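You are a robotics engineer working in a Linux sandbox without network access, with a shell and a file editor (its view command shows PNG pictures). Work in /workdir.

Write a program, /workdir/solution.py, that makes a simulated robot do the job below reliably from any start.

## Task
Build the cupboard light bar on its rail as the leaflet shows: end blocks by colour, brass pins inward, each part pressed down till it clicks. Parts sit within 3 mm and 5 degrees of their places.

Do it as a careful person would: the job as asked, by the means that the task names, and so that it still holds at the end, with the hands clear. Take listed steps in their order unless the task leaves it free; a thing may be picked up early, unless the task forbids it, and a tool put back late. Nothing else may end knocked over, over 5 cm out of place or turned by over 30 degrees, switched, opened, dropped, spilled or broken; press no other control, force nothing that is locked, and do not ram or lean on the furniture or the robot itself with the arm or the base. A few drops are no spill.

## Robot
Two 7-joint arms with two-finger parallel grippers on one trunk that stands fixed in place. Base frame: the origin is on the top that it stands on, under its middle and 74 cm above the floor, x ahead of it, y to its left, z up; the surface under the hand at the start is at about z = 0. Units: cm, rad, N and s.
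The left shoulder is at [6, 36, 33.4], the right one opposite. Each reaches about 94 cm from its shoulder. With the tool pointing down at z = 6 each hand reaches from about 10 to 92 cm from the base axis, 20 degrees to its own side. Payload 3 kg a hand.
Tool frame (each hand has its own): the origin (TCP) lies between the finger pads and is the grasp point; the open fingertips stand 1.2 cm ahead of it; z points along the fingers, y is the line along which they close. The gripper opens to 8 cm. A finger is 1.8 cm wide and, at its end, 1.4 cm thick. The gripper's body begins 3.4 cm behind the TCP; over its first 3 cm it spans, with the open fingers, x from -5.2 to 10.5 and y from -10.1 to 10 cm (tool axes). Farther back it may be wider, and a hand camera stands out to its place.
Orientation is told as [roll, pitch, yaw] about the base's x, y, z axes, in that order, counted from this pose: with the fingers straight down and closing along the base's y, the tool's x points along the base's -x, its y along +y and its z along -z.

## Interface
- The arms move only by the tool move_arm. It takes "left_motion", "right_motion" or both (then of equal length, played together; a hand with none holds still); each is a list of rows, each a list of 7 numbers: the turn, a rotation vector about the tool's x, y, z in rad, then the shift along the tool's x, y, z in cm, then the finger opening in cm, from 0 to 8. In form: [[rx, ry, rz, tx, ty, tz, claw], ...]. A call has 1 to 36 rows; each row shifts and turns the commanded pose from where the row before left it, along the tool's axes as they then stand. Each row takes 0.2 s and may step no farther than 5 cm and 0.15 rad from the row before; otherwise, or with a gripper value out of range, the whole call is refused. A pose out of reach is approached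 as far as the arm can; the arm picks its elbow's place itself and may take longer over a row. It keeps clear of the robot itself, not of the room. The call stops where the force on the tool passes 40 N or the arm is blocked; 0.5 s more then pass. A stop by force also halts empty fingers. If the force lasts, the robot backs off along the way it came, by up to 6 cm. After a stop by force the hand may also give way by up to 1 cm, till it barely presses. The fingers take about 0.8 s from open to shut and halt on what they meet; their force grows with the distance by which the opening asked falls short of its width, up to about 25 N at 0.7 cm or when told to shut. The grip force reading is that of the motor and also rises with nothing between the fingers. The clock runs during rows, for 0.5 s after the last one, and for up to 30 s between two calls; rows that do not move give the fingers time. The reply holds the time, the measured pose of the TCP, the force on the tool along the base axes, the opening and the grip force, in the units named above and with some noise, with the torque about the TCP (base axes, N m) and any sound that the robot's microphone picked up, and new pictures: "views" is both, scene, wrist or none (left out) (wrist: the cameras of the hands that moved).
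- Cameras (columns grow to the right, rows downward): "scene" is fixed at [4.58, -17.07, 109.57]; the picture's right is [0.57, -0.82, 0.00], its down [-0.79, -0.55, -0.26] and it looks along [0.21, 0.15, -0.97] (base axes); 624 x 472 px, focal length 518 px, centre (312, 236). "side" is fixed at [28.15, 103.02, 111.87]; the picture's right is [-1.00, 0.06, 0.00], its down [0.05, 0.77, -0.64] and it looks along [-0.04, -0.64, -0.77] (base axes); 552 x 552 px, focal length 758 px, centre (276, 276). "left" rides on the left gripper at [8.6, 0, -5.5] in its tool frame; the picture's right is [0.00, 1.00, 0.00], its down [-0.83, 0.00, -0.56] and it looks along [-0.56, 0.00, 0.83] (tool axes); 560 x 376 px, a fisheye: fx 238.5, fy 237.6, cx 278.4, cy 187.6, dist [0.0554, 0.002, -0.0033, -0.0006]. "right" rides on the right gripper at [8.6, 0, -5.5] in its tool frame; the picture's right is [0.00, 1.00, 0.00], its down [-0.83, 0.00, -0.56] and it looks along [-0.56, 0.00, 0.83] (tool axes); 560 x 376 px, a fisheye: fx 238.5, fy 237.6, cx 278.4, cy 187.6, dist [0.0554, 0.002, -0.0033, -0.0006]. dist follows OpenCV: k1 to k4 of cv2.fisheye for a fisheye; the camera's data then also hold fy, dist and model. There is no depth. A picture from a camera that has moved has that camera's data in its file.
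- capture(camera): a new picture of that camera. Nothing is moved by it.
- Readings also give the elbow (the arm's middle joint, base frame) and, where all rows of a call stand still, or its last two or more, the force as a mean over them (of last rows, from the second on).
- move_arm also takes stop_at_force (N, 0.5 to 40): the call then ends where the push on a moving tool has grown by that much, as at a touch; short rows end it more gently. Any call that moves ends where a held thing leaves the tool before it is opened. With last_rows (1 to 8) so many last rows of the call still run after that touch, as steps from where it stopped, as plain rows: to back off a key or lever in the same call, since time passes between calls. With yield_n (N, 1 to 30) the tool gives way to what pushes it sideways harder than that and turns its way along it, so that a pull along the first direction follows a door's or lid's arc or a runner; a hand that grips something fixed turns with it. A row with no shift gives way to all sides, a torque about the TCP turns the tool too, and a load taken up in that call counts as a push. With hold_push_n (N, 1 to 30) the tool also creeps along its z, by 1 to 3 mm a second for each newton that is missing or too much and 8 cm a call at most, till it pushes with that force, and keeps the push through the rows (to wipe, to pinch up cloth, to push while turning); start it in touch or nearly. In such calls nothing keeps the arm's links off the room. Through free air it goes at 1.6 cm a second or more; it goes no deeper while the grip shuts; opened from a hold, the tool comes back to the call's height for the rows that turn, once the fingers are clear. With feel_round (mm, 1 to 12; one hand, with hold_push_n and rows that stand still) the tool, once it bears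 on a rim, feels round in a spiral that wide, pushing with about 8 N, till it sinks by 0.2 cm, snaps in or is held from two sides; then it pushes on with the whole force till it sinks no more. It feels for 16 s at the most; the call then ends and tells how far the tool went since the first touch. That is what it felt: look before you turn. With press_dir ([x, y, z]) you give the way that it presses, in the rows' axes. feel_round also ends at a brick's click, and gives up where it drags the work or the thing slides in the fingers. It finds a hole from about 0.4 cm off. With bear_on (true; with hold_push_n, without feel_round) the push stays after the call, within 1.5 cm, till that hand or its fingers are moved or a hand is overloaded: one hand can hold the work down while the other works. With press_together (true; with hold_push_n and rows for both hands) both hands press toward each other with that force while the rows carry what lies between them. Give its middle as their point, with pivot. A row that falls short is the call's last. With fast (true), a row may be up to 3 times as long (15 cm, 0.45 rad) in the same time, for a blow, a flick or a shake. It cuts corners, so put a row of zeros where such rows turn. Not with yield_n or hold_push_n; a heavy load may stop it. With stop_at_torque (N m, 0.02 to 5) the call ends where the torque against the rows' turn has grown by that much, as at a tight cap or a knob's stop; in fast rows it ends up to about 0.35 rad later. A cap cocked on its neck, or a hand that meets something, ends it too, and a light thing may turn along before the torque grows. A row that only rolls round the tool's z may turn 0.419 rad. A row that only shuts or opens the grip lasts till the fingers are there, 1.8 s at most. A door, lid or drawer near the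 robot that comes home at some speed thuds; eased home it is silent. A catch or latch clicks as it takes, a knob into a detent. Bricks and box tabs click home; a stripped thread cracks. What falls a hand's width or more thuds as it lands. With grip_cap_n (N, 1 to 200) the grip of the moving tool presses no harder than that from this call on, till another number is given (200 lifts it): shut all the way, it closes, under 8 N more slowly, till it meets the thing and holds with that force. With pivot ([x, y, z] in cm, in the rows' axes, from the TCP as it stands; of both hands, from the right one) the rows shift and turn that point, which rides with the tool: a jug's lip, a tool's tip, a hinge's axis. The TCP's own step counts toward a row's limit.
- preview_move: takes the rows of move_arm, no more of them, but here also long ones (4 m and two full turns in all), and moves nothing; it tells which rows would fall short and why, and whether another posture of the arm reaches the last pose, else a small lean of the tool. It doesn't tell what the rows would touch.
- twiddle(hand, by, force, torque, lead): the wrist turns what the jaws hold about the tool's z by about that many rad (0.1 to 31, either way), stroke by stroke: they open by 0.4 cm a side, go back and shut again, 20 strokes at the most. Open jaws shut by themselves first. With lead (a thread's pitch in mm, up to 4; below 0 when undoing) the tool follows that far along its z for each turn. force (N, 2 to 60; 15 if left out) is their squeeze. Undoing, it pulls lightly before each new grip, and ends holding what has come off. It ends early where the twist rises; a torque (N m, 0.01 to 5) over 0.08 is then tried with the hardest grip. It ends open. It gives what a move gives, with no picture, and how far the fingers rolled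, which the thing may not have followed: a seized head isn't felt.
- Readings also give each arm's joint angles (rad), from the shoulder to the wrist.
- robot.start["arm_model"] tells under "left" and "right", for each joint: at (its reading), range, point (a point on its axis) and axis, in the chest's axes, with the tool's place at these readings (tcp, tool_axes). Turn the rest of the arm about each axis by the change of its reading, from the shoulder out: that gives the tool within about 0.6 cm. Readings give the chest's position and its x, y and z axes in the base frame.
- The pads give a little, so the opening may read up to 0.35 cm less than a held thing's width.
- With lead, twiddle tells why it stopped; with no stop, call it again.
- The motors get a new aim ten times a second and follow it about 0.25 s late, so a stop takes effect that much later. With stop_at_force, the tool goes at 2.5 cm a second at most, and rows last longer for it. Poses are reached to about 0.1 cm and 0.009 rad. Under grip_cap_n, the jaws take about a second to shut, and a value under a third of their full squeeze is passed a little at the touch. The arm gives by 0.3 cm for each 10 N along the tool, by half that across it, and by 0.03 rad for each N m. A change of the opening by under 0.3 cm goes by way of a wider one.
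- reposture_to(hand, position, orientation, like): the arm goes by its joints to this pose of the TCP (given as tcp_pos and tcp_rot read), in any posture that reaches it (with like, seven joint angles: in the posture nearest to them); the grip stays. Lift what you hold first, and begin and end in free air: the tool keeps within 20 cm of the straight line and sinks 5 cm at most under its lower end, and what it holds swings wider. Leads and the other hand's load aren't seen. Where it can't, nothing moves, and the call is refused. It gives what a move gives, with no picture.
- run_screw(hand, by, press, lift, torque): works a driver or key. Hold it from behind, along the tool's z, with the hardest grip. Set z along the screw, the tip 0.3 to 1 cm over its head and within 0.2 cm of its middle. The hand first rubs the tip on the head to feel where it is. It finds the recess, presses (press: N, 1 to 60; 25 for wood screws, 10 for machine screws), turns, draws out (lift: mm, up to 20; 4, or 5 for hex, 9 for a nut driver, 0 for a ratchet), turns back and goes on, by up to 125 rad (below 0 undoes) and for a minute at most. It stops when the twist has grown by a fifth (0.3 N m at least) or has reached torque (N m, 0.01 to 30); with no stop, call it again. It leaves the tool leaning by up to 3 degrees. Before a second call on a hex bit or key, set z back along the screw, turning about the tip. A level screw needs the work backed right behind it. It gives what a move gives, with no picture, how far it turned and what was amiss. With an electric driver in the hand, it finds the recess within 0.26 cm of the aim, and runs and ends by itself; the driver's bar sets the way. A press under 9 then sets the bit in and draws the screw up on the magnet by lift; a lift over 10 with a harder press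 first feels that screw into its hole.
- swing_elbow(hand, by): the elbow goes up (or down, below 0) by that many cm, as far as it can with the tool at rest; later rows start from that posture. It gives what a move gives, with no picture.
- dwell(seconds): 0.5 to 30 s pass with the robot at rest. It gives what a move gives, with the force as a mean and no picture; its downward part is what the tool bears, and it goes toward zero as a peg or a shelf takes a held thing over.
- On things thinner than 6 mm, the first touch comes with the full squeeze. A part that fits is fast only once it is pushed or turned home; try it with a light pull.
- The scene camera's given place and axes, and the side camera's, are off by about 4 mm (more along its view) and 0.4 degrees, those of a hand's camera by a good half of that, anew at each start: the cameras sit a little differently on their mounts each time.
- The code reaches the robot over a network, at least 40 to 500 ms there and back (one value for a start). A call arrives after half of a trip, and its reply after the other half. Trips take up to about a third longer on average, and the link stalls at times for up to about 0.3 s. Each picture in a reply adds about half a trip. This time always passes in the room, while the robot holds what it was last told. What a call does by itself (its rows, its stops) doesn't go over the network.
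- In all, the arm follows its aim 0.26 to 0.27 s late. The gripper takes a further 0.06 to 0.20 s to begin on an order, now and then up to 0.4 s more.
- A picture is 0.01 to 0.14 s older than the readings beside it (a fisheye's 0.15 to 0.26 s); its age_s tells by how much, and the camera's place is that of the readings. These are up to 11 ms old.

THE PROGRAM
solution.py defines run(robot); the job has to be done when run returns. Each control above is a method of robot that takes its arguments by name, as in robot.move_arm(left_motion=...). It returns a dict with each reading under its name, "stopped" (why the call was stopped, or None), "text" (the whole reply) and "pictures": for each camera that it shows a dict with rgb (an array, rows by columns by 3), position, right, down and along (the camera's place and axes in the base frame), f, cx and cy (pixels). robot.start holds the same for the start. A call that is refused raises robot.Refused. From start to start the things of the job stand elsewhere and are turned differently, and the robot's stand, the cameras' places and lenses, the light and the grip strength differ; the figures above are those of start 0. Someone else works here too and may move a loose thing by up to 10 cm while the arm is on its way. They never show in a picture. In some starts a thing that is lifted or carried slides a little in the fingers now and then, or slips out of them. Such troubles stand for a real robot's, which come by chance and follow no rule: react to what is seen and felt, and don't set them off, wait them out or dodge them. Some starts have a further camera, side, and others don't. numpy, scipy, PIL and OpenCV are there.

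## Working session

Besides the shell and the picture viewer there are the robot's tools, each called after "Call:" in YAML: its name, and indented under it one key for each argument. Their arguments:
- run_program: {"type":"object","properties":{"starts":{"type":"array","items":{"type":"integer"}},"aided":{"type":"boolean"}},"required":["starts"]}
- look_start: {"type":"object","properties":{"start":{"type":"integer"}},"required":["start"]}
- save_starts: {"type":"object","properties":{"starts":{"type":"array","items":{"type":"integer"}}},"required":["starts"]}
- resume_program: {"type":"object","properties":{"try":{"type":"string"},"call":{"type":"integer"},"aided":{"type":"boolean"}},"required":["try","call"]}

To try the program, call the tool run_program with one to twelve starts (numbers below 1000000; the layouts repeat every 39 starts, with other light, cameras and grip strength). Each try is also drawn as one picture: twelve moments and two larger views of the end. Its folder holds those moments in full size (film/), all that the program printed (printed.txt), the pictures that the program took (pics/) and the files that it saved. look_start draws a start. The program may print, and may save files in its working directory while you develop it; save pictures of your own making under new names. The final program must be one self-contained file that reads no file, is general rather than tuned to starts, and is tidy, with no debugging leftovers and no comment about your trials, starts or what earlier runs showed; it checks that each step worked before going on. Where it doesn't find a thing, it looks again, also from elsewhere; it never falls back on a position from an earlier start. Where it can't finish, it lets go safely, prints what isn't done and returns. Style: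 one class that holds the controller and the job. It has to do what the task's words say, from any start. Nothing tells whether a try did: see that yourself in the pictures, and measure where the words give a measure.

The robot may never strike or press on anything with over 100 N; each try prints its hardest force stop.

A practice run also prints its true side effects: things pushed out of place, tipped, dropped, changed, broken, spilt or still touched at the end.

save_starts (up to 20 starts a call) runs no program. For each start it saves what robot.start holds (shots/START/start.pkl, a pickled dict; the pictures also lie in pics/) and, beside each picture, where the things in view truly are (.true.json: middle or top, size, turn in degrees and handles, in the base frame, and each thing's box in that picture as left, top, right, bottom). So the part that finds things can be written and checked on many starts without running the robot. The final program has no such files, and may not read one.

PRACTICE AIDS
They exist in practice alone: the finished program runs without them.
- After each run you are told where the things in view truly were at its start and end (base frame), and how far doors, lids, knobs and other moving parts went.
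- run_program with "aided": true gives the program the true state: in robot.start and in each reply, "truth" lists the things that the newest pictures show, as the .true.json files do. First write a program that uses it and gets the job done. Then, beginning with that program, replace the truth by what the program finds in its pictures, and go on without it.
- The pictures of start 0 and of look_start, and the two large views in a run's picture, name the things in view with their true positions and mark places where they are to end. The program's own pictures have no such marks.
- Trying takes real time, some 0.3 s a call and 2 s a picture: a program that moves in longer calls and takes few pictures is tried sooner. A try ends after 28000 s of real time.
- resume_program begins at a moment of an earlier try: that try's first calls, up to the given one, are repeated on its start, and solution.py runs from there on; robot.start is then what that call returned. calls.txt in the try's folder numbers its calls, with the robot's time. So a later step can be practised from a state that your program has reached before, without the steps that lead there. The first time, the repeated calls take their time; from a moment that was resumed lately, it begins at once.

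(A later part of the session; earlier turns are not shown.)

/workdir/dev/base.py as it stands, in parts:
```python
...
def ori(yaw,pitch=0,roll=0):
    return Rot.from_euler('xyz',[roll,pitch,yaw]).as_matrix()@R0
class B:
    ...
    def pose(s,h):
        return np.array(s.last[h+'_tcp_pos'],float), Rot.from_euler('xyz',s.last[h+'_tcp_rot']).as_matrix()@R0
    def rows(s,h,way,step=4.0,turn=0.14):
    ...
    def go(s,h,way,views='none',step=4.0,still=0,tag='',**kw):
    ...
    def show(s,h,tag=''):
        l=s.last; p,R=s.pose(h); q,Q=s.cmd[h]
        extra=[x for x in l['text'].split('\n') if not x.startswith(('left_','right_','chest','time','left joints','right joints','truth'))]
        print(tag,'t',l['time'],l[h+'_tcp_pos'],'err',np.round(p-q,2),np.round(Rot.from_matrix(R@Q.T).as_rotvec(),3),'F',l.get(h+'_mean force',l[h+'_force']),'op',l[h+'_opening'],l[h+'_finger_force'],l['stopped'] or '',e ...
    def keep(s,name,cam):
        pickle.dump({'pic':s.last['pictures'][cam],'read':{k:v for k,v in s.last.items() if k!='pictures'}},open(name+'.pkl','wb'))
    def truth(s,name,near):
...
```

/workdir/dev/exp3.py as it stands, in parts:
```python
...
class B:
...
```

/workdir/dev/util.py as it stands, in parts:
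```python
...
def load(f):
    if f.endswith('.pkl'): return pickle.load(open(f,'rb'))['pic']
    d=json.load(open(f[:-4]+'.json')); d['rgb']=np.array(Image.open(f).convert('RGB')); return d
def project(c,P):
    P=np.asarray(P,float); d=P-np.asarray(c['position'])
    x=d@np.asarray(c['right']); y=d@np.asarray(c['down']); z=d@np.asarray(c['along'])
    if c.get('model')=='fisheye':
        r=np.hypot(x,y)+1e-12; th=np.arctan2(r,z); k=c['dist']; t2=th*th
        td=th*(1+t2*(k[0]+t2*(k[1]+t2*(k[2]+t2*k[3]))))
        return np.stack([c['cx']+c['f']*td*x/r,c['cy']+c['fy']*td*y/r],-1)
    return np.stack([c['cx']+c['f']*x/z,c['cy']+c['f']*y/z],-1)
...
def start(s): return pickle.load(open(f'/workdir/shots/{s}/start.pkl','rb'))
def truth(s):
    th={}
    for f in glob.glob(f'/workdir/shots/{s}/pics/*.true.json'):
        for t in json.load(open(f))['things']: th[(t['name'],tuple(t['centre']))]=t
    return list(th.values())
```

View /workdir/dev/a.png

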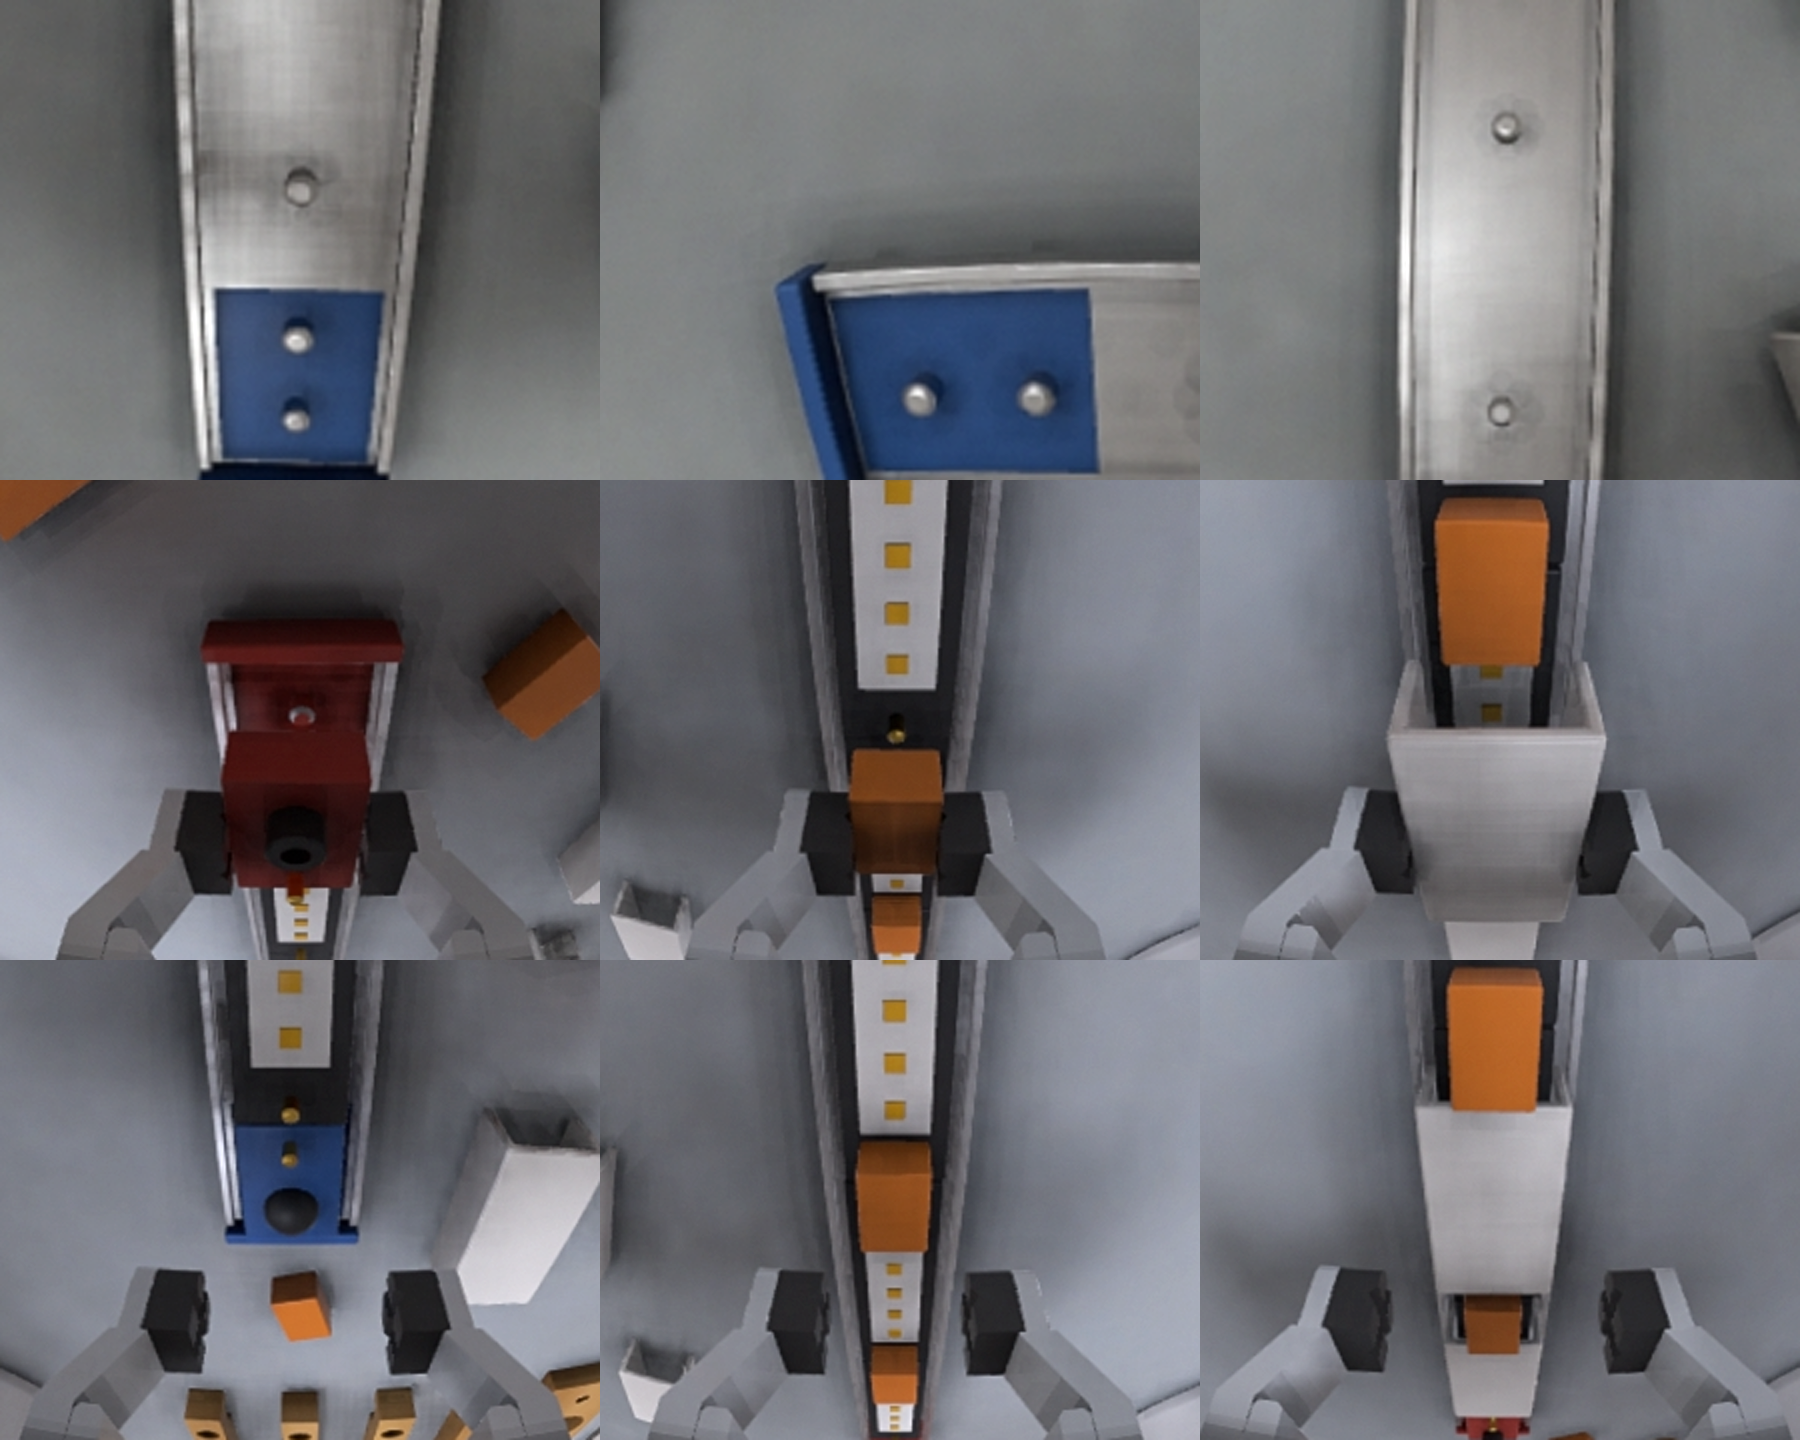

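```bash
cd /workdir/dev; cat > vis.py <<'EOF'
import numpy as np, cv2
from scipy.spatial.transform import Rotation as Rot
from util import project, ray
UP=np.array([0,0,1.])
R0=np.diag([-1.,1.,-1.])
TINT={'bright':(.58,.58,.58),'dark':(-.58,-.58,-.58),'orange':(.7,0,-.7),'red':(.8,-.4,-.4),'blue':(-.7,0,.7),'any':(0,0,0)}
def line(a,b,n1,n2,tint,tag,crease=True,step=0.2,margin=0.2):
    a,b=np.array(a,float),np.array(b,float); L=np.linalg.norm(b-a); n=max(1,int((L-2*margin)/step+1))
    s=np.linspace(margin,L-margin,n) if n>1 else np.array([L/2])
    t=(b-a)/L
    return np.array([[*(a+t*x),*t,*n1,*n2,*TINT[tint],tag,crease] for x in s])
def box(lo,hi,tint,tag,crease=True,step=0.2):
    out=[]; c=[lo,hi]; E=np.eye(3)
    for ax in range(3):
        i,j=[k for k in range(3) if k!=ax]
        for si in (0,1):
            for sj in (0,1):
                a=np.zeros(3); a[i]=c[si][i]; a[j]=c[sj][j]; b=a.copy(); a[ax]=lo[ax]; b[ax]=hi[ax]
                out.append(line(a,b,E[i]*(2*si-1),E[j]*(2*sj-1),tint,tag,crease,step))
    return np.vstack(out)
def mark(x0,x1,w,z,tint,tag,step=0.2,margin=0.15):
    out=[]
    for a,b,o in (((x0,-w),(x1,-w),(0,-1)),((x0,w),(x1,w),(0,1)),((x0,-w),(x0,w),(-1,0)),((x1,-w),(x1,w),(1,0))):
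        out.append(line((*a,z),(*b,z),UP,(o[0]*1e-3,o[1]*1e-3,-1),tint,tag,True,step,margin))
    return np.vstack(out)
def peg(x,r,z0,z1,rt,tag):
    out=[]
    for a in np.arange(12)*np.pi/6:
        o=np.array([np.cos(a),np.sin(a),0]); t=np.cross(UP,o)
        out.append([*(o*r+[x,0,z0]),*t,*o,*-UP,0,0,0,tag,0]); out.append([*(o*rt+[x,0,z1]),*t,*o,*UP,0,0,0,tag+1,0])
    return np.array(out)
G0=dict(lampL=4.95,lampW=1.4,lampH=1.4,stripL=3.4,stripW=.92,stripH=1.42,led=1.3,ledR=.26,linkL=1.4,linkW=.9,linkH=1.4,blkL=2.05,blkW=1.4,blkH=1.4,covL=3.45,covW=1.8,covH=2.3,
 p0=20.1,p1=24.6,pW=1.7,pZ=.51,c0=24.75,c1=25.25,cW=2.2,cH=1.2,wO=2.15,wI=1.9,wH=.85,pegR=.28,pegH=1.0,pegT=.26,pg0=2,pg1=8,pg2=12,pg3=18,pg4=21.05,pg5=23.15)
def models(g):
    M={}; B={}
    def solid(k,L,W,H,t,**kw): B[k]=[((-L,-W,0),(L,W,H))]; return box(*B[k][0],t,0,**kw)
    M['lamp']=np.vstack([solid('lamp',g['lampL'],g['lampW'],g['lampH'],'dark',crease=False,step=.35),mark(-g['stripL'],g['stripL'],g['stripW'],g['stripH'],'bright',1)]+[mark(k*g['led']-g['ledR'],k*g['led']+g['ledR'],g['ledR'],g['stripH']+.03,'orange',2,margin=.2) for k in range(-2,3)])
    M['link']=solid('link',g['linkL'],g['linkW'],g['linkH'],'orange',step=.12)
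    M['red']=solid('red',g['blkL'],g['blkW'],g['blkH'],'red'); M['blue']=solid('blue',g['blkL'],g['blkW'],g['blkH'],'blue')
    for k,s in (('red',1),('blue',-1)):
        B[k]+= [((-s*1.0-.75,-.75,1.4),(-s*1.0+.75,.75,2.25)),((s*1.35-.25,-.25,1.4),(s*1.35+.25,.25,2.15))]
    B['lamp']+=[((s*4.25-.25,-.25,1.4),(s*4.25+.25,.25,2.15)) for s in (-1,1)]
    c=solid('cover',g['covL'],g['covW'],g['covH'],'any'); M['cover']=c[~((abs(c[:,4])>.5)&(c[:,2]<.1))]
    r=[];B['rail']=[]
    for s,t in ((-1,'red'),(1,'blue')):
        r.append(mark(*sorted((s*g['p0'],s*g['p1'])),g['pW'],g['pZ'],t,1))
        x=sorted((s*g['c0'],s*g['c1'])); b=((x[0],-g['cW'],0),(x[1],g['cW'],g['cH'])); e=box(*b,t,2,crease=False); r.append(e[(e[:,0]*s>g['c0']+.05)]); B['rail'].append(b)
        y=sorted((s*g['wI'],s*g['wO'])); B['rail'].append(((-g['c0'],y[0],0),(g['c0'],y[1],g['wH'])))
        r.append(line((-g['c0'],s*g['wO'],g['wH']),(g['c0'],s*g['wO'],g['wH']),UP,(0,s,0),'bright',3,False,.5))
        r.append(line((-g['c0'],s*g['wO'],0),(g['c0'],s*g['wO'],0),-UP,(0,s,0),'bright',4,False,.5))
        for k in range(6): r.append(peg(s*g['pg%d'%k],g['pegR'],.5,g['pegH'],g['pegT'],5))
    M['rail']=np.vstack(r)
    return M,B
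def T(p,R): 
    M=np.eye(4); M[:3,:3]=R; M[:3,3]=p; return M
def flat(x,y,a,z=0): return T((x,y,z),Rot.from_rotvec([0,0,a]).as_matrix())
def nudge(v): return T(v[:3],Rot.from_rotvec(v[3:6]).as_matrix())
def corrected(pic,v):
    C=T(pic['position'],np.array([pic['right'],pic['down'],pic['along']]).T)@nudge(v)
    d=dict(pic,position=C[:3,3],right=C[:3,0],down=C[:3,1],along=C[:3,2])
    if len(v)>6: d['f']=d['f']*(1+v[6]); d['fy']=d['fy']*(1+v[6])
    return d
def hidden(eye,P,boxes):
    out=np.zeros(len(P),bool)
    for M,bs in boxes:
        e=(eye-M[:3,3])@M[:3,:3]; d=(P-eye)@M[:3,:3]; d=np.where(abs(d)<1e-9,1e-9,d); L=np.linalg.norm(d,axis=1)
        for lo,hi in bs:
            a=(np.array(lo)-e)/d; b=(np.array(hi)-e)/d
            t0=np.minimum(a,b).max(1); t1=np.maximum(a,b).min(1)
            out|=(t0<t1)&(t1>0)&((1-t0)*L>0.12)
    return out
def hand(read,h):
    M=T(read[h+'_tcp_pos'],Rot.from_euler('xyz',read[h+'_tcp_rot']).as_matrix()@R0); o=read[h+'_opening']/2
    bs=[((-3.4,-10.3,-10),(3.4,10.3,-3.3))]
    for s in (-1,1):
        y=sorted((s*(o-.1),s*(o+1.6))); bs.append(((-1.05,y[0],-1.2),(1.05,y[1],1.35)))
        y=sorted((s*(o+.3),s*(o+3))); bs.append(((-1.3,y[0],-3.6),(1.3,y[1],-.6)))
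    return M,bs
def measure(cam,E,M,boxes,reach):
    P=E[:,:3]@M[:3,:3].T+M[:3,3]; eye=np.asarray(cam['position']); v=eye-P; dist=np.linalg.norm(v,axis=1); v/=dist[:,None]
    vl=v@M[:3,:3]; f1=(E[:,6:9]*vl).sum(1); f2=(E[:,9:12]*vl).sum(1)
    sil=(f1>0)!=(f2>0); ok=(sil|((f1>0)&(E[:,16]>0)))
    uv=project(cam,P); h,w=cam['rgb'].shape[:2]
    ok&=(uv[:,0]>5)&(uv[:,0]<w-6)&(uv[:,1]>5)&(uv[:,1]<h-6)&(np.hypot(uv[:,0]-w/2,uv[:,1]-h/2)<w/2-12)&(-v@np.asarray(cam['along'])>.2)
    idx=np.flatnonzero(ok); idx=idx[~hidden(eye,P[idx],boxes)]
    if not len(idx): return None
    E,P,uv,sil,dist,f1,f2=E[idx],P[idx],uv[idx],sil[idx],dist[idx],f1[idx],f2[idx]
    t=project(cam,P+.02*E[:,3:6]@M[:3,:3].T)-uv; t/=np.linalg.norm(t,axis=1)[:,None]+1e-12; n=np.stack([t[:,1],-t[:,0]],1)
    inward=-np.where((f1>0)[:,None],E[:,9:12],E[:,6:9]); flatm=(E[:,8]>.99)&(E[:,11]<-.99)
    inward[flatm]=-E[flatm,9:12]*[1e3,1e3,0]
    n*=np.sign(((project(cam,P+.02*inward@M[:3,:3].T)-uv)*n).sum(1)+1e-12)[:,None]
    rp=np.clip(reach*cam['f']/dist,1.6,14); K=int(np.ceil(rp.max()*2))+4; s=np.arange(-K,K+1)*.5
    img=cam['rgb'].astype(np.float32); prof=0
    for k in (-1,0,1):
        xy=(uv[:,None]+k*t[:,None]+s[None,:,None]*n[:,None]).astype(np.float32)
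        prof=prof+cv2.remap(img,xy[...,0],xy[...,1],cv2.INTER_LINEAR,borderMode=cv2.BORDER_REPLICATE)/3
    from scipy.ndimage import gaussian_filter1d
    g=gaussian_filter1d(prof,1.3,axis=1,order=1,mode='nearest')*2
    tint=E[:,12:15]*sil[:,None]
    S=np.where(abs(tint).sum(1)[:,None]>0,(g*tint[:,None]).sum(2),np.linalg.norm(g,axis=2))
    pk=np.zeros_like(S,bool); pk[:,1:-1]=(S[:,1:-1]>=S[:,:-2])&(S[:,1:-1]>S[:,2:])
    sc=np.where(pk&(abs(s)<=rp[:,None])&(S>2.0),S*np.exp(-(s/rp[:,None])**2),0); j=np.clip(sc.argmax(1),1,len(s)-2); i=np.arange(len(j))
    a,b,c=S[i,j-1],S[i,j],S[i,j+1]; off=s[j]+.25*(a-c)/np.minimum(a-2*b+c,-1e-6)
    found=sc.max(1)>0
    wt=np.clip(b/12,0,1)*np.where(sil,1,.6)
    return dict(idx=idx[found],n=n[found],uv=(uv+off[:,None]*n)[found],w=wt[found],sil=sil[found],seen=len(idx),S=b[found],dist=dist[found])
def resid(cam,E,M,o):
    return ((project(cam,E[o['idx'],:3]@M[:3,:3].T+M[:3,3])-o['uv'])*o['n']).sum(1)
EOF
cat > calib.py <<'EOF'
import sys,pickle
from vis import *; from util import *
from scipy.optimize import least_squares
run='../runs/004_start0/'
D=[pickle.load(open(run+f'cal{k}.pkl','rb')) for k in range(14)]+[pickle.load(open(run+'closed.pkl','rb')),pickle.load(open(run+'pre.pkl','rb'))]
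KIND={'light rail':'rail','lamp module':'lamp','power block':'red','sensor block':'blue','link piece':'link','opal cover':'cover'}
objs=[(KIND[t['name']],[*t['centre'][:2],np.radians(t['yaw'])]) for t in truth(0)]
g=dict(G0); free=sys.argv[1].split(',') if len(sys.argv)>1 and sys.argv[1]!='-' else []
if free==['all']: free=[k for k in g if k not in('wI','lampL','pg1','pg3','pg0','pg2')]
x=np.r_[np.zeros(7),np.concatenate([o[1] for o in objs]),[g[k] for k in free]]
x0=x.copy(); n=len(objs)
M0,_=models(g)
# linear dependence of the samples on the dimensions
dM={}
for k in free:
    M1,_=models(dict(g,**{k:g[k]+1e-5})); 
    dM[k]={m:(M1[m][:,:3]-M0[m][:,:3])/1e-5 if M1[m].shape==M0[m].shape else print('shape',k,m) for m in M0}
def unpack(x):
    M={m:M0[m].copy() for m in M0}
    for k,v in zip(free,x[7+3*n:]):
        for m in M: 
            if dM[k][m] is not None: M[m][:,:3]+=dM[k][m]*(v-g[k])
    return [corrected(d['pic'],x[:7]) for d in D],[flat(*x[7+3*i:10+3*i]) for i in range(n)],M
for reach in (.5,.3,.15,.1,.1):
    cams,Ts,M=unpack(x); _,B=models(dict(g,**dict(zip(free,x[7+3*n:])))); obs=[]
    for ci,(c,d) in enumerate(zip(cams,D)):
        boxes=[hand(d['read'],'right')]+[(Ts[i],B[o[0]]) for i,o in enumerate(objs)]
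        for i,o in enumerate(objs):
            if np.linalg.norm(Ts[i][:3,3]-c['position'])>35 and o[0]!='rail': continue
            m=measure(c,M[o[0]],Ts[i],boxes,reach)
            if m and len(m['idx'])>5: obs.append((ci,i,m))
    def f(x):
        cams,Ts,M=unpack(x)
        return np.concatenate([resid(cams[ci],M[objs[i][0]],Ts[i],m)*m['w']*(m['dist']<30) for ci,i,m in obs]+[(x-x0)*np.r_[[1]*6,1000,[.1]*(3*n),[1.]*len(free)]])
    r=least_squares(f,x,loss='cauchy',f_scale=.3 if reach<.2 else 1,x_scale='jac',max_nfev=12); x=r.x
    print(reach,np.round(x[:7],4),'med',np.median(abs(r.fun[r.fun!=0])))
for i,o in enumerate(objs): print(o[0],np.round(x[7+3*i:9+3*i]-o[1][:2],2),np.round(np.degrees(x[9+3*i]-o[1][2]),1),end='; ')
print(); print({k:round(float(v),3) for k,v in zip(free,x[7+3*n:])})
cams,Ts,M=unpack(x)
st={}
for ci,i,m in obs:
    E=M[objs[i][0]]; r=resid(cams[ci],E,Ts[i],m)
    for e,rr,s,S,dd in zip(E[m['idx']],r,m['sil'],m['S'],m['dist']):
        if dd<30: st.setdefault((objs[i][0],int(e[15]),bool(s),bool(e[2]<.05)),[]).append((rr,S))
for k in sorted(st):
    a=np.array(st[k]); print(k,len(a),'bias %.2f mad %.2f S %.0f'%(np.median(a[:,0]),np.median(abs(a[:,0]-np.median(a[:,0]))),np.median(a[:,1])))
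# per picture offset
for ci in range(len(D)):
    def f(v): 
        c=dict(cams[ci],position=cams[ci]['position']+v)
        return np.concatenate([resid(c,M[objs[i][0]],Ts[i],m)*m['w']*(m['dist']<30) for cj,i,m in obs if cj==ci])
    print(ci,np.round(least_squares(f,np.zeros(3),loss='cauchy',f_scale=.3).x,3),end=' ')
EOF
time python3 calib.py all
```

```text
shape blkW red
shape blkW blue
shape blkH red
shape blkH blue
shape p0 rail
0.5 [ 0.1033 -0.092   0.0012  0.0026  0.0009 -0.0037  0.0008] med 0.3073269321096377
0.3 [ 0.1465 -0.172   0.0376  0.0007 -0.0007 -0.0044  0.0011] med 0.22679583299395562
0.15 [ 0.1465 -0.1719  0.0377  0.0007 -0.0007 -0.0044  0.0011] med 0.21740373807658525
0.1 [ 1.517e-01 -2.094e-01  7.030e-02 -8.000e-04 -1.000e-03 -4.400e-03
  2.000e-04] med 0.18538158668236715
0.1 [ 0.1512 -0.2129  0.0773 -0.0008 -0.001  -0.0044  0.    ] med 0.1824853472954867
rail [-0.01  0.  ] -0.0; lamp [-0.04  0.02] 0.2; lamp [-0.06  0.01] 0.4; lamp [-0.07  0.05] 0.4; lamp [-0.05  0.08] 0.2; red [-0.05 -0.04] 0.4; blue [-0.18  0.19] 0.0; link [-0.07  0.04] -0.3; link [-0.07  0.05] -1.0; link [0.02 0.  ] -0.4; link [-0.12 -0.03] -0.6; link [-0.03  0.03] 0.2; cover [-0.02 -0.01] 0.6; cover [-0.07  0.01] -0.1; cover [-0.05  0.02] -0.1; cover [0. 0.] 0.0; 
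{'lampW': 1.385, 'lampH': 1.282, 'stripL': 3.365, 'stripW': 0.91, 'stripH': 1.36, 'led': 1.302, 'ledR': 0.245, 'linkL': 1.373, 'linkW': 0.885, 'linkH': 1.288, 'blkL': 1.98, 'blkW': 1.4, 'blkH': 1.4, 'covL': 3.436, 'covW': 1.777, 'covH': 2.142, 'p0': 20.1, 'p1': 24.518, 'pW': 1.666, 'pZ': 0.498, 'c0': 24.737, 'c1': 25.199, 'cW': 2.166, 'cH': 1.1, 'wO': 2.168, 'wH': 0.717, 'pegR': 0.327, 'pegH': 0.48, 'pegT': 0.195, 'pg4': 21.319, 'pg5': 23.436}
('blue', 0, False, False) 90 bias -0.30 mad 0.31 S 21
('blue', 0, True, False) 64 bias -0.18 mad 0.21 S 11
('blue', 0, True, True) 70 bias -0.80 mad 0.15 S 4
('cover', 0, False, False) 1091 bias -0.23 mad 0.30 S 31
('cover', 0, True, False) 1128 bias -0.02 mad 0.29 S 35
('cover', 0, True, True) 590 bias -0.11 mad 0.23 S 15
('lamp', 0, True, False) 707 bias -0.08 mad 0.18 S 36
('lamp', 0, True, True) 666 bias 0.06 mad 0.10 S 30
('lamp', 1, True, False) 1387 bias 0.01 mad 0.11 S 76
('lamp', 2, True, False) 341 bias 0.04 mad 0.21 S 15
('link', 0, False, False) 641 bias -0.08 mad 0.22 S 25
('link', 0, True, False) 836 bias -0.06 mad 0.17 S 18
('link', 0, True, True) 518 bias -0.01 mad 0.17 S 9
('rail', 1, True, False) 932 bias -0.09 mad 0.23 S 10
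('rail', 2, True, False) 303 bias 0.05 mad 0.16 S 12
('rail', 2, True, True) 4 bias 0.49 mad 0.06 S 3
('rail', 3, True, False) 1054 bias 0.02 mad 0.17 S 35
('rail', 4, True, True) 400 bias -0.16 mad 0.26 S 41
('rail', 5, True, False) 506 bias 0.07 mad 0.34 S 25
('rail', 6, True, False) 486 bias -0.02 mad 0.65 S 30
('red', 0, False, False) 114 bias -0.53 mad 0.34 S 12
('red', 0, True, False) 126 bias -0.38 mad 0.20 S 11
('red', 0, True, True) 88 bias -0.42 mad 0.21 S 7
0 [ 0.002  0.019 -0.   ] 1 [0.    0.032 0.004] 2 [ 0.    -0.006  0.015] 3 [ 0.001 -0.017  0.021] 4 [ 0.017 -0.007  0.004] 5 [-0.019 -0.001  0.001] 6 [ 0.002 -0.005  0.004] 7 [-0.     0.007 -0.006] 8 [-0.005 -0.014 -0.005] 9 [0.033 0.021 0.003] 10 [-0.018 -0.006 -0.006] 11 [-0.01  -0.008  0.007] 12 [ 0.    -0.003 -0.009] 13 [-0.004 -0.016 -0.09 ] 14 [ 0.005 -0.013 -0.021] 15 [-0.009 -0.013  0.022] 
real	0m46.682s
user	0m54.306s
sys	0m1.605s
```

```bash
cd /workdir/dev; cat >> vis.py <<'EOF'
def solve(f,x,nprior,scale=.3,iters=6,eps=1e-5):
    x=np.array(x,float)
    for it in range(iters):
        r=f(x)
        if it%3==0: J=np.stack([(f(x+eps*e)-r)/eps for e in np.eye(len(x))],1)
        w=1/(1+(r/scale)**2)
        if nprior: w[-nprior:]=1
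        H=J.T@(J*w[:,None]); x-=np.linalg.solve(H,J.T@(w*r))
    return x,H,r
EOF
sed -i 's/n=max(1,int((L-2\*margin)\/step+1))/n=max(1,int((L-2*margin)\/step+1.013))/' vis.py
python3 - <<'EOF'
s=open('calib.py').read()
s=s.replace("""    r=least_squares(f,x,loss='cauchy',f_scale=.3 if reach<.2 else 1,x_scale='jac',max_nfev=12); x=r.x
    print(reach,np.round(x[:7],4),'med',np.median(abs(r.fun[r.fun!=0])))""","""    x,H,r=solve(f,x,len(x),.3 if reach<.2 else 1)
    print(reach,np.round(x[:7],4),'med',np.median(abs(r[r!=0])))""")
s=s.replace("('wI','lampL','pg1','pg3','pg0','pg2')","('wI',)")
open('calib.py','w').write(s)
EOF
time python3 calib.py all
```

```text
0.5 [ 1.519e-01 -2.165e-01  7.570e-02 -9.000e-04 -1.100e-03 -4.300e-03
  1.000e-04] med 0.19931230057015023
0.3 [ 0.1515 -0.2203  0.08   -0.0009 -0.0009 -0.0044 -0.    ] med 0.19252049120192893
0.15 [ 1.525e-01 -2.151e-01  8.030e-02 -8.000e-04 -1.000e-03 -4.400e-03
  1.000e-04] med 0.17283873132577127
0.1 [ 1.531e-01 -2.145e-01  8.010e-02 -8.000e-04 -1.000e-03 -4.400e-03
  1.000e-04] med 0.1671563984785261
0.1 [ 1.531e-01 -2.137e-01  7.760e-02 -8.000e-04 -1.000e-03 -4.400e-03
  1.000e-04] med 0.16656317306517637
rail [-0.01  0.01] 0.0; lamp [-0.04  0.02] 0.2; lamp [-0.05  0.01] 0.4; lamp [-0.07  0.05] 0.4; lamp [-0.04  0.08] 0.2; red [-0.    0.01] 0.3; blue [-0.04  0.08] 0.3; link [-0.07  0.04] -0.3; link [-0.07  0.05] -1.0; link [0.02 0.  ] -0.3; link [-0.12 -0.03] -0.6; link [-0.03  0.02] 0.3; cover [-0.02 -0.01] 0.6; cover [-0.07  0.01] -0.1; cover [-0.05  0.02] -0.1; cover [0. 0.] 0.0; 
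{'lampL': 4.933, 'lampW': 1.385, 'lampH': 1.284, 'stripL': 3.364, 'stripW': 0.91, 'stripH': 1.358, 'led': 1.302, 'ledR': 0.246, 'linkL': 1.373, 'linkW': 0.886, 'linkH': 1.286, 'blkL': 2.033, 'blkW': 1.383, 'blkH': 1.27, 'covL': 3.435, 'covW': 1.777, 'covH': 2.14, 'p0': 20.204, 'p1': 24.563, 'pW': 1.674, 'pZ': 0.434, 'c0': 24.727, 'c1': 25.202, 'cW': 2.169, 'cH': 1.094, 'wO': 2.17, 'wH': 0.699, 'pegR': 0.326, 'pegH': 0.474, 'pegT': 0.204, 'pg0': 2.005, 'pg1': 7.96, 'pg2': 11.984, 'pg3': 18.0, 'pg4': 21.339, 'pg5': 23.433}
('blue', 0, False, False) 96 bias -0.05 mad 0.16 S 22
('blue', 0, True, False) 65 bias -0.12 mad 0.19 S 11
('blue', 0, True, True) 74 bias -0.09 mad 0.14 S 4
('cover', 0, False, False) 1090 bias -0.23 mad 0.31 S 31
('cover', 0, True, False) 1132 bias -0.02 mad 0.28 S 35
('cover', 0, True, True) 592 bias -0.10 mad 0.23 S 15
('lamp', 0, True, False) 705 bias -0.07 mad 0.15 S 36
('lamp', 0, True, True) 668 bias 0.08 mad 0.12 S 30
('lamp', 1, True, False) 1389 bias 0.01 mad 0.11 S 76
('lamp', 2, True, False) 341 bias 0.03 mad 0.20 S 15
('link', 0, False, False) 641 bias -0.07 mad 0.22 S 26
('link', 0, True, False) 837 bias -0.06 mad 0.17 S 18
('link', 0, True, True) 519 bias -0.01 mad 0.17 S 9
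('rail', 1, True, False) 941 bias -0.00 mad 0.14 S 10
('rail', 2, True, False) 303 bias 0.05 mad 0.15 S 12
('rail', 2, True, True) 4 bias 0.48 mad 0.09 S 3
('rail', 3, True, False) 1054 bias 0.01 mad 0.18 S 35
('rail', 4, True, True) 406 bias -0.13 mad 0.25 S 41
('rail', 5, True, False) 511 bias 0.05 mad 0.37 S 27
('rail', 6, True, False) 492 bias 0.02 mad 0.67 S 29
('red', 0, False, False) 121 bias -0.09 mad 0.17 S 12
('red', 0, True, False) 133 bias 0.02 mad 0.12 S 11
('red', 0, True, True) 103 bias -0.13 mad 0.18 S 8
0 [0.003 0.017 0.004] 1 [-0.001  0.025  0.013] 2 [ 0.002 -0.008  0.012] 3 [-0.002 -0.009  0.02 ] 4 [ 0.02  -0.012  0.006] 5 [-0.017 -0.    -0.001] 6 [ 0.003 -0.004  0.005] 7 [-0.     0.005 -0.007] 8 [-0.004 -0.017 -0.006] 9 [0.034 0.02  0.003] 10 [-0.017 -0.005 -0.005] 11 [-0.011 -0.006  0.008] 12 [-0.009  0.003 -0.005] 13 [-0.002 -0.016 -0.08 ] 14 [ 0.006 -0.014 -0.023] 15 [-0.009 -0.016  0.018] 
real	0m12.985s
user	0m14.213s
sys	0m0.349s
```

```bash
cd /workdir/dev; python3 - <<'EOF'
s=open('vis.py').read()
s=s.replace("        for k in range(6): r.append(peg(s*g['pg%d'%k],g['pegR'],.5,g['pegH'],g['pegT'],5))\n","")
s=s.replace(",pegR=.28,pegH=1.0,pegT=.26,pg0=2,pg1=8,pg2=12,pg3=18,pg4=21.05,pg5=23.15","")
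s=s.replace("p0=20.1","p0=20.2")
s=s.replace("""    return dict(idx=idx[found],""","""    vl=vl[idx]; m=np.cross(E[:,3:6],vl); m/=np.linalg.norm(m,axis=1)[:,None]; bis=E[:,6:9]+E[:,9:12]
    m*=np.sign((m*bis).sum(1))[:,None]; bev=np.where(sil[:,None],m,bis*.707)-bis; bev[flatm]=0
    return dict(bev=bev[found],idx=idx[found],""")
s=s.replace("""def resid(cam,E,M,o):
    return ((project(cam,E[o['idx'],:3]@""","""def resid(cam,E,M,o,r=0):
    return ((project(cam,(E[o['idx'],:3]+r*o['bev'])@""")
open('vis.py','w').write(s)
s=open('calib.py').read()
s=s.replace("g=dict(G0);","g=dict(G0,z=0,px=0,**{'b_'+k:.05 for k in ('rail','lamp','red','blue','link','cover')});")
s=s.replace("flat(*x[7+3*i:10+3*i])","flat(*x[7+3*i:10+3*i],G(x,'z'))")
s=s.replace("def unpack(x):","def G(x,k): return x[7+3*n+free.index(k)] if k in free else g[k]\ndef unpack(x):")
s=s.replace("resid(cams[ci],M[objs[i][0]],Ts[i],m)*","(resid(cams[ci],M[objs[i][0]],Ts[i],m,G(x,'b_'+objs[i][0]))+G(x,'px')*m['sil'])*")
s=s.replace("resid(cams[ci],E,Ts[i],m)","resid(cams[ci],E,Ts[i],m,G(x,'b_'+objs[i][0]))+G(x,'px')*m['sil']").replace("resid(c,M[objs[i][0]],Ts[i],m)","resid(c,M[objs[i][0]],Ts[i],m,G(x,'b_'+objs[i][0]))")
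s=s.replace("('wI',)","('wI',)+tuple(sys.argv[2].split(','))")
open('calib.py','w').write(s)
EOF
python3 calib.py all x | grep -v '^(' | tail -4;  python3 calib.py all lampL,lampW,linkL,linkW,blkL,blkW,covL,covW,cW,c1,linkH,covH | tail -23
```

```text
  2.000e-04] med 0.1501146224420158
rail [-0.01  0.01] 0.0; lamp [-0.03  0.02] 0.2; lamp [-0.06  0.01] 0.4; lamp [-0.07  0.05] 0.4; lamp [-0.06  0.06] 0.1; red [0.   0.01] 0.2; blue [-0.04  0.08] 0.5; link [-0.07  0.03] -0.3; link [-0.07  0.04] -0.9; link [0.03 0.01] -0.3; link [-0.13 -0.03] -0.6; link [-0.04  0.02] 0.2; cover [-0.03 -0.02] 0.6; cover [-0.07  0.01] -0.2; cover [-0.05  0.02] -0.0; cover [0. 0.] 0.0; 
{'lampL': 4.929, 'lampW': 1.373, 'lampH': 1.304, 'stripL': 3.372, 'stripW': 0.92, 'stripH': 1.377, 'led': 1.301, 'ledR': 0.255, 'linkL': 1.384, 'linkW': 0.893, 'linkH': 1.334, 'blkL': 2.052, 'blkW': 1.399, 'blkH': 1.313, 'covL': 3.448, 'covW': 1.791, 'covH': 2.174, 'p0': 20.195, 'p1': 24.573, 'pW': 1.681, 'pZ': 0.46, 'c0': 24.638, 'c1': 25.257, 'cW': 2.194, 'cH': 1.227, 'wO': 2.179, 'wH': 0.945, 'z': -0.083, 'px': 0.1, 'b_rail': 0.251, 'b_lamp': -0.041, 'b_red': 0.048, 'b_blue': 0.06, 'b_link': 0.036, 'b_cover': 0.031}
0 [-0.002  0.013  0.011] 1 [-0.005  0.017  0.018] 2 [-0.003 -0.013  0.021] 3 [-0.004 -0.011  0.031] 4 [ 0.016 -0.012  0.01 ] 5 [-0.021 -0.001 -0.   ] 6 [0.001 0.001 0.007] 7 [-0.007  0.012  0.   ] 8 [-0.012 -0.008 -0.   ] 9 [0.028 0.002 0.003] 10 [-0.007  0.008 -0.005] 11 [ 0.005 -0.011  0.002] 12 [-0.006  0.012 -0.017] 13 [ 0.01  -0.017  0.039] 14 [ 0.001 -0.005 -0.01 ] 15 [-0.014 -0.006  0.018] 
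{'lampH': 1.41, 'stripL': 3.379, 'stripW': 0.928, 'stripH': 1.432, 'led': 1.301, 'ledR': 0.262, 'blkH': 1.354, 'p0': 20.191, 'p1': 24.585, 'pW': 1.688, 'pZ': 0.511, 'c0': 24.636, 'cH': 1.267, 'wO': 2.185, 'wH': 0.955, 'z': -0.137, 'px': 0.184, 'b_rail': 0.203, 'b_lamp': 0.08, 'b_red': 0.045, 'b_blue': 0.051, 'b_link': 0.082, 'b_cover': 0.122}
('blue', 0, False, False) 98 bias -0.11 mad 0.22 S 21
('blue', 0, True, False) 65 bias -0.06 mad 0.18 S 11
('blue', 0, True, True) 78 bias -0.10 mad 0.20 S 4
('cover', 0, False, False) 1073 bias -0.57 mad 0.38 S 31
('cover', 0, True, False) 1133 bias -0.01 mad 0.23 S 35
('cover', 0, True, True) 577 bias -0.06 mad 0.21 S 15
('lamp', 0, True, False) 715 bias -0.02 mad 0.13 S 36
('lamp', 0, True, True) 677 bias 0.03 mad 0.12 S 31
('lamp', 1, True, False) 1396 bias 0.04 mad 0.14 S 76
('lamp', 2, True, False) 341 bias 0.06 mad 0.22 S 15
('link', 0, False, False) 643 bias -0.22 mad 0.23 S 25
('link', 0, True, False) 831 bias -0.00 mad 0.16 S 18
('link', 0, True, True) 518 bias -0.11 mad 0.15 S 9
('rail', 1, True, False) 917 bias 0.01 mad 0.16 S 10
('rail', 2, True, False) 284 bias 0.02 mad 0.11 S 12
('rail', 2, True, True) 4 bias 0.26 mad 0.08 S 3
('rail', 3, True, False) 1003 bias 0.02 mad 0.18 S 34
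('rail', 4, True, True) 376 bias -0.07 mad 0.18 S 46
('red', 0, False, False) 118 bias -0.14 mad 0.21 S 12
('red', 0, True, False) 133 bias 0.04 mad 0.15 S 11
('red', 0, True, True) 98 bias -0.23 mad 0.21 S 8
0 [-0.001  0.011  0.015] 1 [-0.004  0.015  0.024] 2 [-0.005 -0.02   0.03 ] 3 [-0.006 -0.012  0.043] 4 [ 0.015 -0.008  0.013] 5 [-0.024  0.001 -0.004] 6 [0.001 0.005 0.008] 7 [-0.009  0.02   0.009] 8 [-0.008 -0.003  0.006] 9 [ 0.03  -0.001  0.006] 10 [-0.005  0.01  -0.003] 11 [ 0.005 -0.013  0.006] 12 [-0.008 -0.002 -0.004] 13 [-0.005 -0.028 -0.016] 14 [-0.001 -0.001 -0.007] 15 [-0.024  0.005  0.031] 
```

```bash
cd /workdir; cat > dev/kin.py <<'EOF'
import numpy as np
from scipy.spatial.transform import Rotation as Rot
def skew(a): return np.array([[0,-a[2],a[1]],[a[2],0,-a[0]],[-a[1],a[0],0]])
class Arm:
    def __init__(s,start,h):
        m=start['arm_model'][h]; c=np.array(start['chest position']); A=np.array(start['chest axes']).T
        s.at=np.array(m['at']); s.lo,s.hi=np.array(m['range']).T
        s.pt=np.array(m['point'])@A.T+c; s.ax=np.array(m['axis'])@A.T; s.ax/=np.linalg.norm(s.ax,axis=1)[:,None]
        s.p0=A@m['tcp']+c; s.R0=A@np.array(m['tool_axes']).T
    def fk(s,q):
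        q=np.atleast_2d(q); n=len(q); R=np.tile(np.eye(3),(n,1,1)); t=np.zeros((n,3)); P=[];A=[]
        for i in range(7):
            P.append(R@s.pt[i]+t); A.append(R@s.ax[i]); K=skew(s.ax[i]); d=(q[:,i]-s.at[i])[:,None,None]
            E=np.eye(3)+np.sin(d)*K+(1-np.cos(d))*(K@K); t=t+(R@(s.pt[i]-E@s.pt[i])[...,None])[...,0]; R=R@E
        return R@s.p0+t,R@s.R0,np.stack(P,1),np.stack(A,1)
    def ik(s,q,p,R,it=30):
        q=np.atleast_2d(np.array(q,float)).copy()
        for _ in range(it):
            x,X,P,A=s.fk(q); e=np.concatenate([(p-x)/30,Rot.from_matrix(R@X.transpose(0,2,1)).as_rotvec()],1)
            J=np.concatenate([np.cross(A,x[:,None]-P)/30,A],2).transpose(0,2,1)
            dq=(J.transpose(0,2,1)@np.linalg.solve(J@J.transpose(0,2,1)+1e-4*np.eye(6),e[...,None]))[...,0]
            q=np.clip(q+dq/np.maximum(1,abs(dq).max(1,keepdims=True)/.4),s.lo,s.hi)
        return q,np.linalg.norm(e,axis=1)
EOF
cat dev/base.py dev/kin.py > solution.py; cat >> solution.py <<'EOF'
def run(robot):
    b=B(robot); D=np.radians
    arms={h:Arm(robot.start,h) for h in('left','right')}
    Q=lambda h:np.array(b.last[h+'_joint angles'])
    def rep(h,p,R,seed=None):
        q,e=arms[h].ik(Q(h) if seed is None else seed,np.array(p,float),R); t=b.last['time']; q0=Q(h)
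        try: b.last=robot.reposture_to(hand=h,position=[float(x) for x in p],orientation=[float(x) for x in Rot.from_matrix(R@R0.T).as_euler('xyz')],like=[float(x) for x in q[0]])
        except robot.Refused as ex: print('REFUSED',p,np.round(q[0],2),e,ex); return
        b.cmd[h]=(np.array(p,float),R); b.show(h,'rep dt %.1f dq %.2f'%(b.last['time']-t,abs(q[0]-q0).max())); print('    want',np.round(q[0],2),'got-want',np.round(Q(h)-q[0],3),'fk err',np.round(arms[h].fk(Q(h))[0][0]-b.pose(h)[0],2))
    ry=[t for t in robot.start['truth'] if 'rail' in t['name']][0]['centre'][1]
    for h in('left','right'):
        p,R=b.pose(h); b.go(h,[([p[0],p[1],38],R,8)])
    rep('right',[38,-50,45],ori(-.4)); k=0
    for h,s in(('left',1),('right',-1)):
        for x,y,yaw in[(58,ry+s*30,-60*s),(60,ry+s*6,-80*s),(40,ry+s*5,-40*s),(22,ry+s*2,-60*s),(38,ry+s*32,0)]:
            rep(h,[x,y,32],ori(D(yaw))@Rot.from_euler('y',D(0)).as_matrix()); b.go(h,[(*b.cmd[h],8)],still=1,views='wrist'); b.keep(f'sv{k}',h); k+=1
        rep(h,[38,50*s,45],ori(.4*s))
    r=robot.capture(camera='scene'); print(r.keys()); pickle.dump({'pic':r['pictures']['scene']},open('scene.pkl','wb'))
    if ry>12: return
    h='right'; rep(h,[25,0,20],ori(0))
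    def prev(way):
        p,R=b.cmd[h]; rows=[]
        for q,Qr in way:
            rows.append([*Rot.from_matrix(R.T@Qr).as_rotvec(),*(R.T@(np.array(q)-p)),4.0]); p,R=np.array(q),Qr
        r=robot.preview_move(right_motion=[[float(x) for x in r] for r in rows]); return r
    r=prev([([25,0,2],ori(0)),([0,0,2],ori(0))]); print(r)
    for yaw in(0,90,180):
        for y in(0,6,-6):
            print('mast',yaw,y,prev([([30,y,10],ori(D(yaw/2))),([30,y,2],ori(D(yaw))),([0,y,2],ori(D(yaw)))])['text'][:200])
        print('base',yaw,prev([([30,15,10],ori(D(yaw/2))),([30,36,2],ori(D(yaw))),([6,36,2],ori(D(yaw)))])['text'][:200])
        print('baseside',yaw,prev([([30,15,10],ori(D(yaw/2))),([30,15,2],ori(D(yaw))),([12,17,2],ori(D(yaw))),([10,37,2],ori(D(yaw)))])['text'][:200])
    rep(h,[25,5,20],ori(.2)); rep(h,[25,6,20],ori(.2))
    rep(h,[30,-30,10],ori(.2))
    rep(h,[28,-36,9],ori(D(90)),seed=[-.8,-1,1.6,3.0,1.5,1.1,-.6])
    for z in(7,5,9): b.go(h,[([28,-36,z],ori(D(90)),8)]); print(Q(h), arms[h].ik(Q(h),np.array([28,-36,z-2]),ori(D(90)))[0].round(3))
EOF
```

```text
(no output)
```

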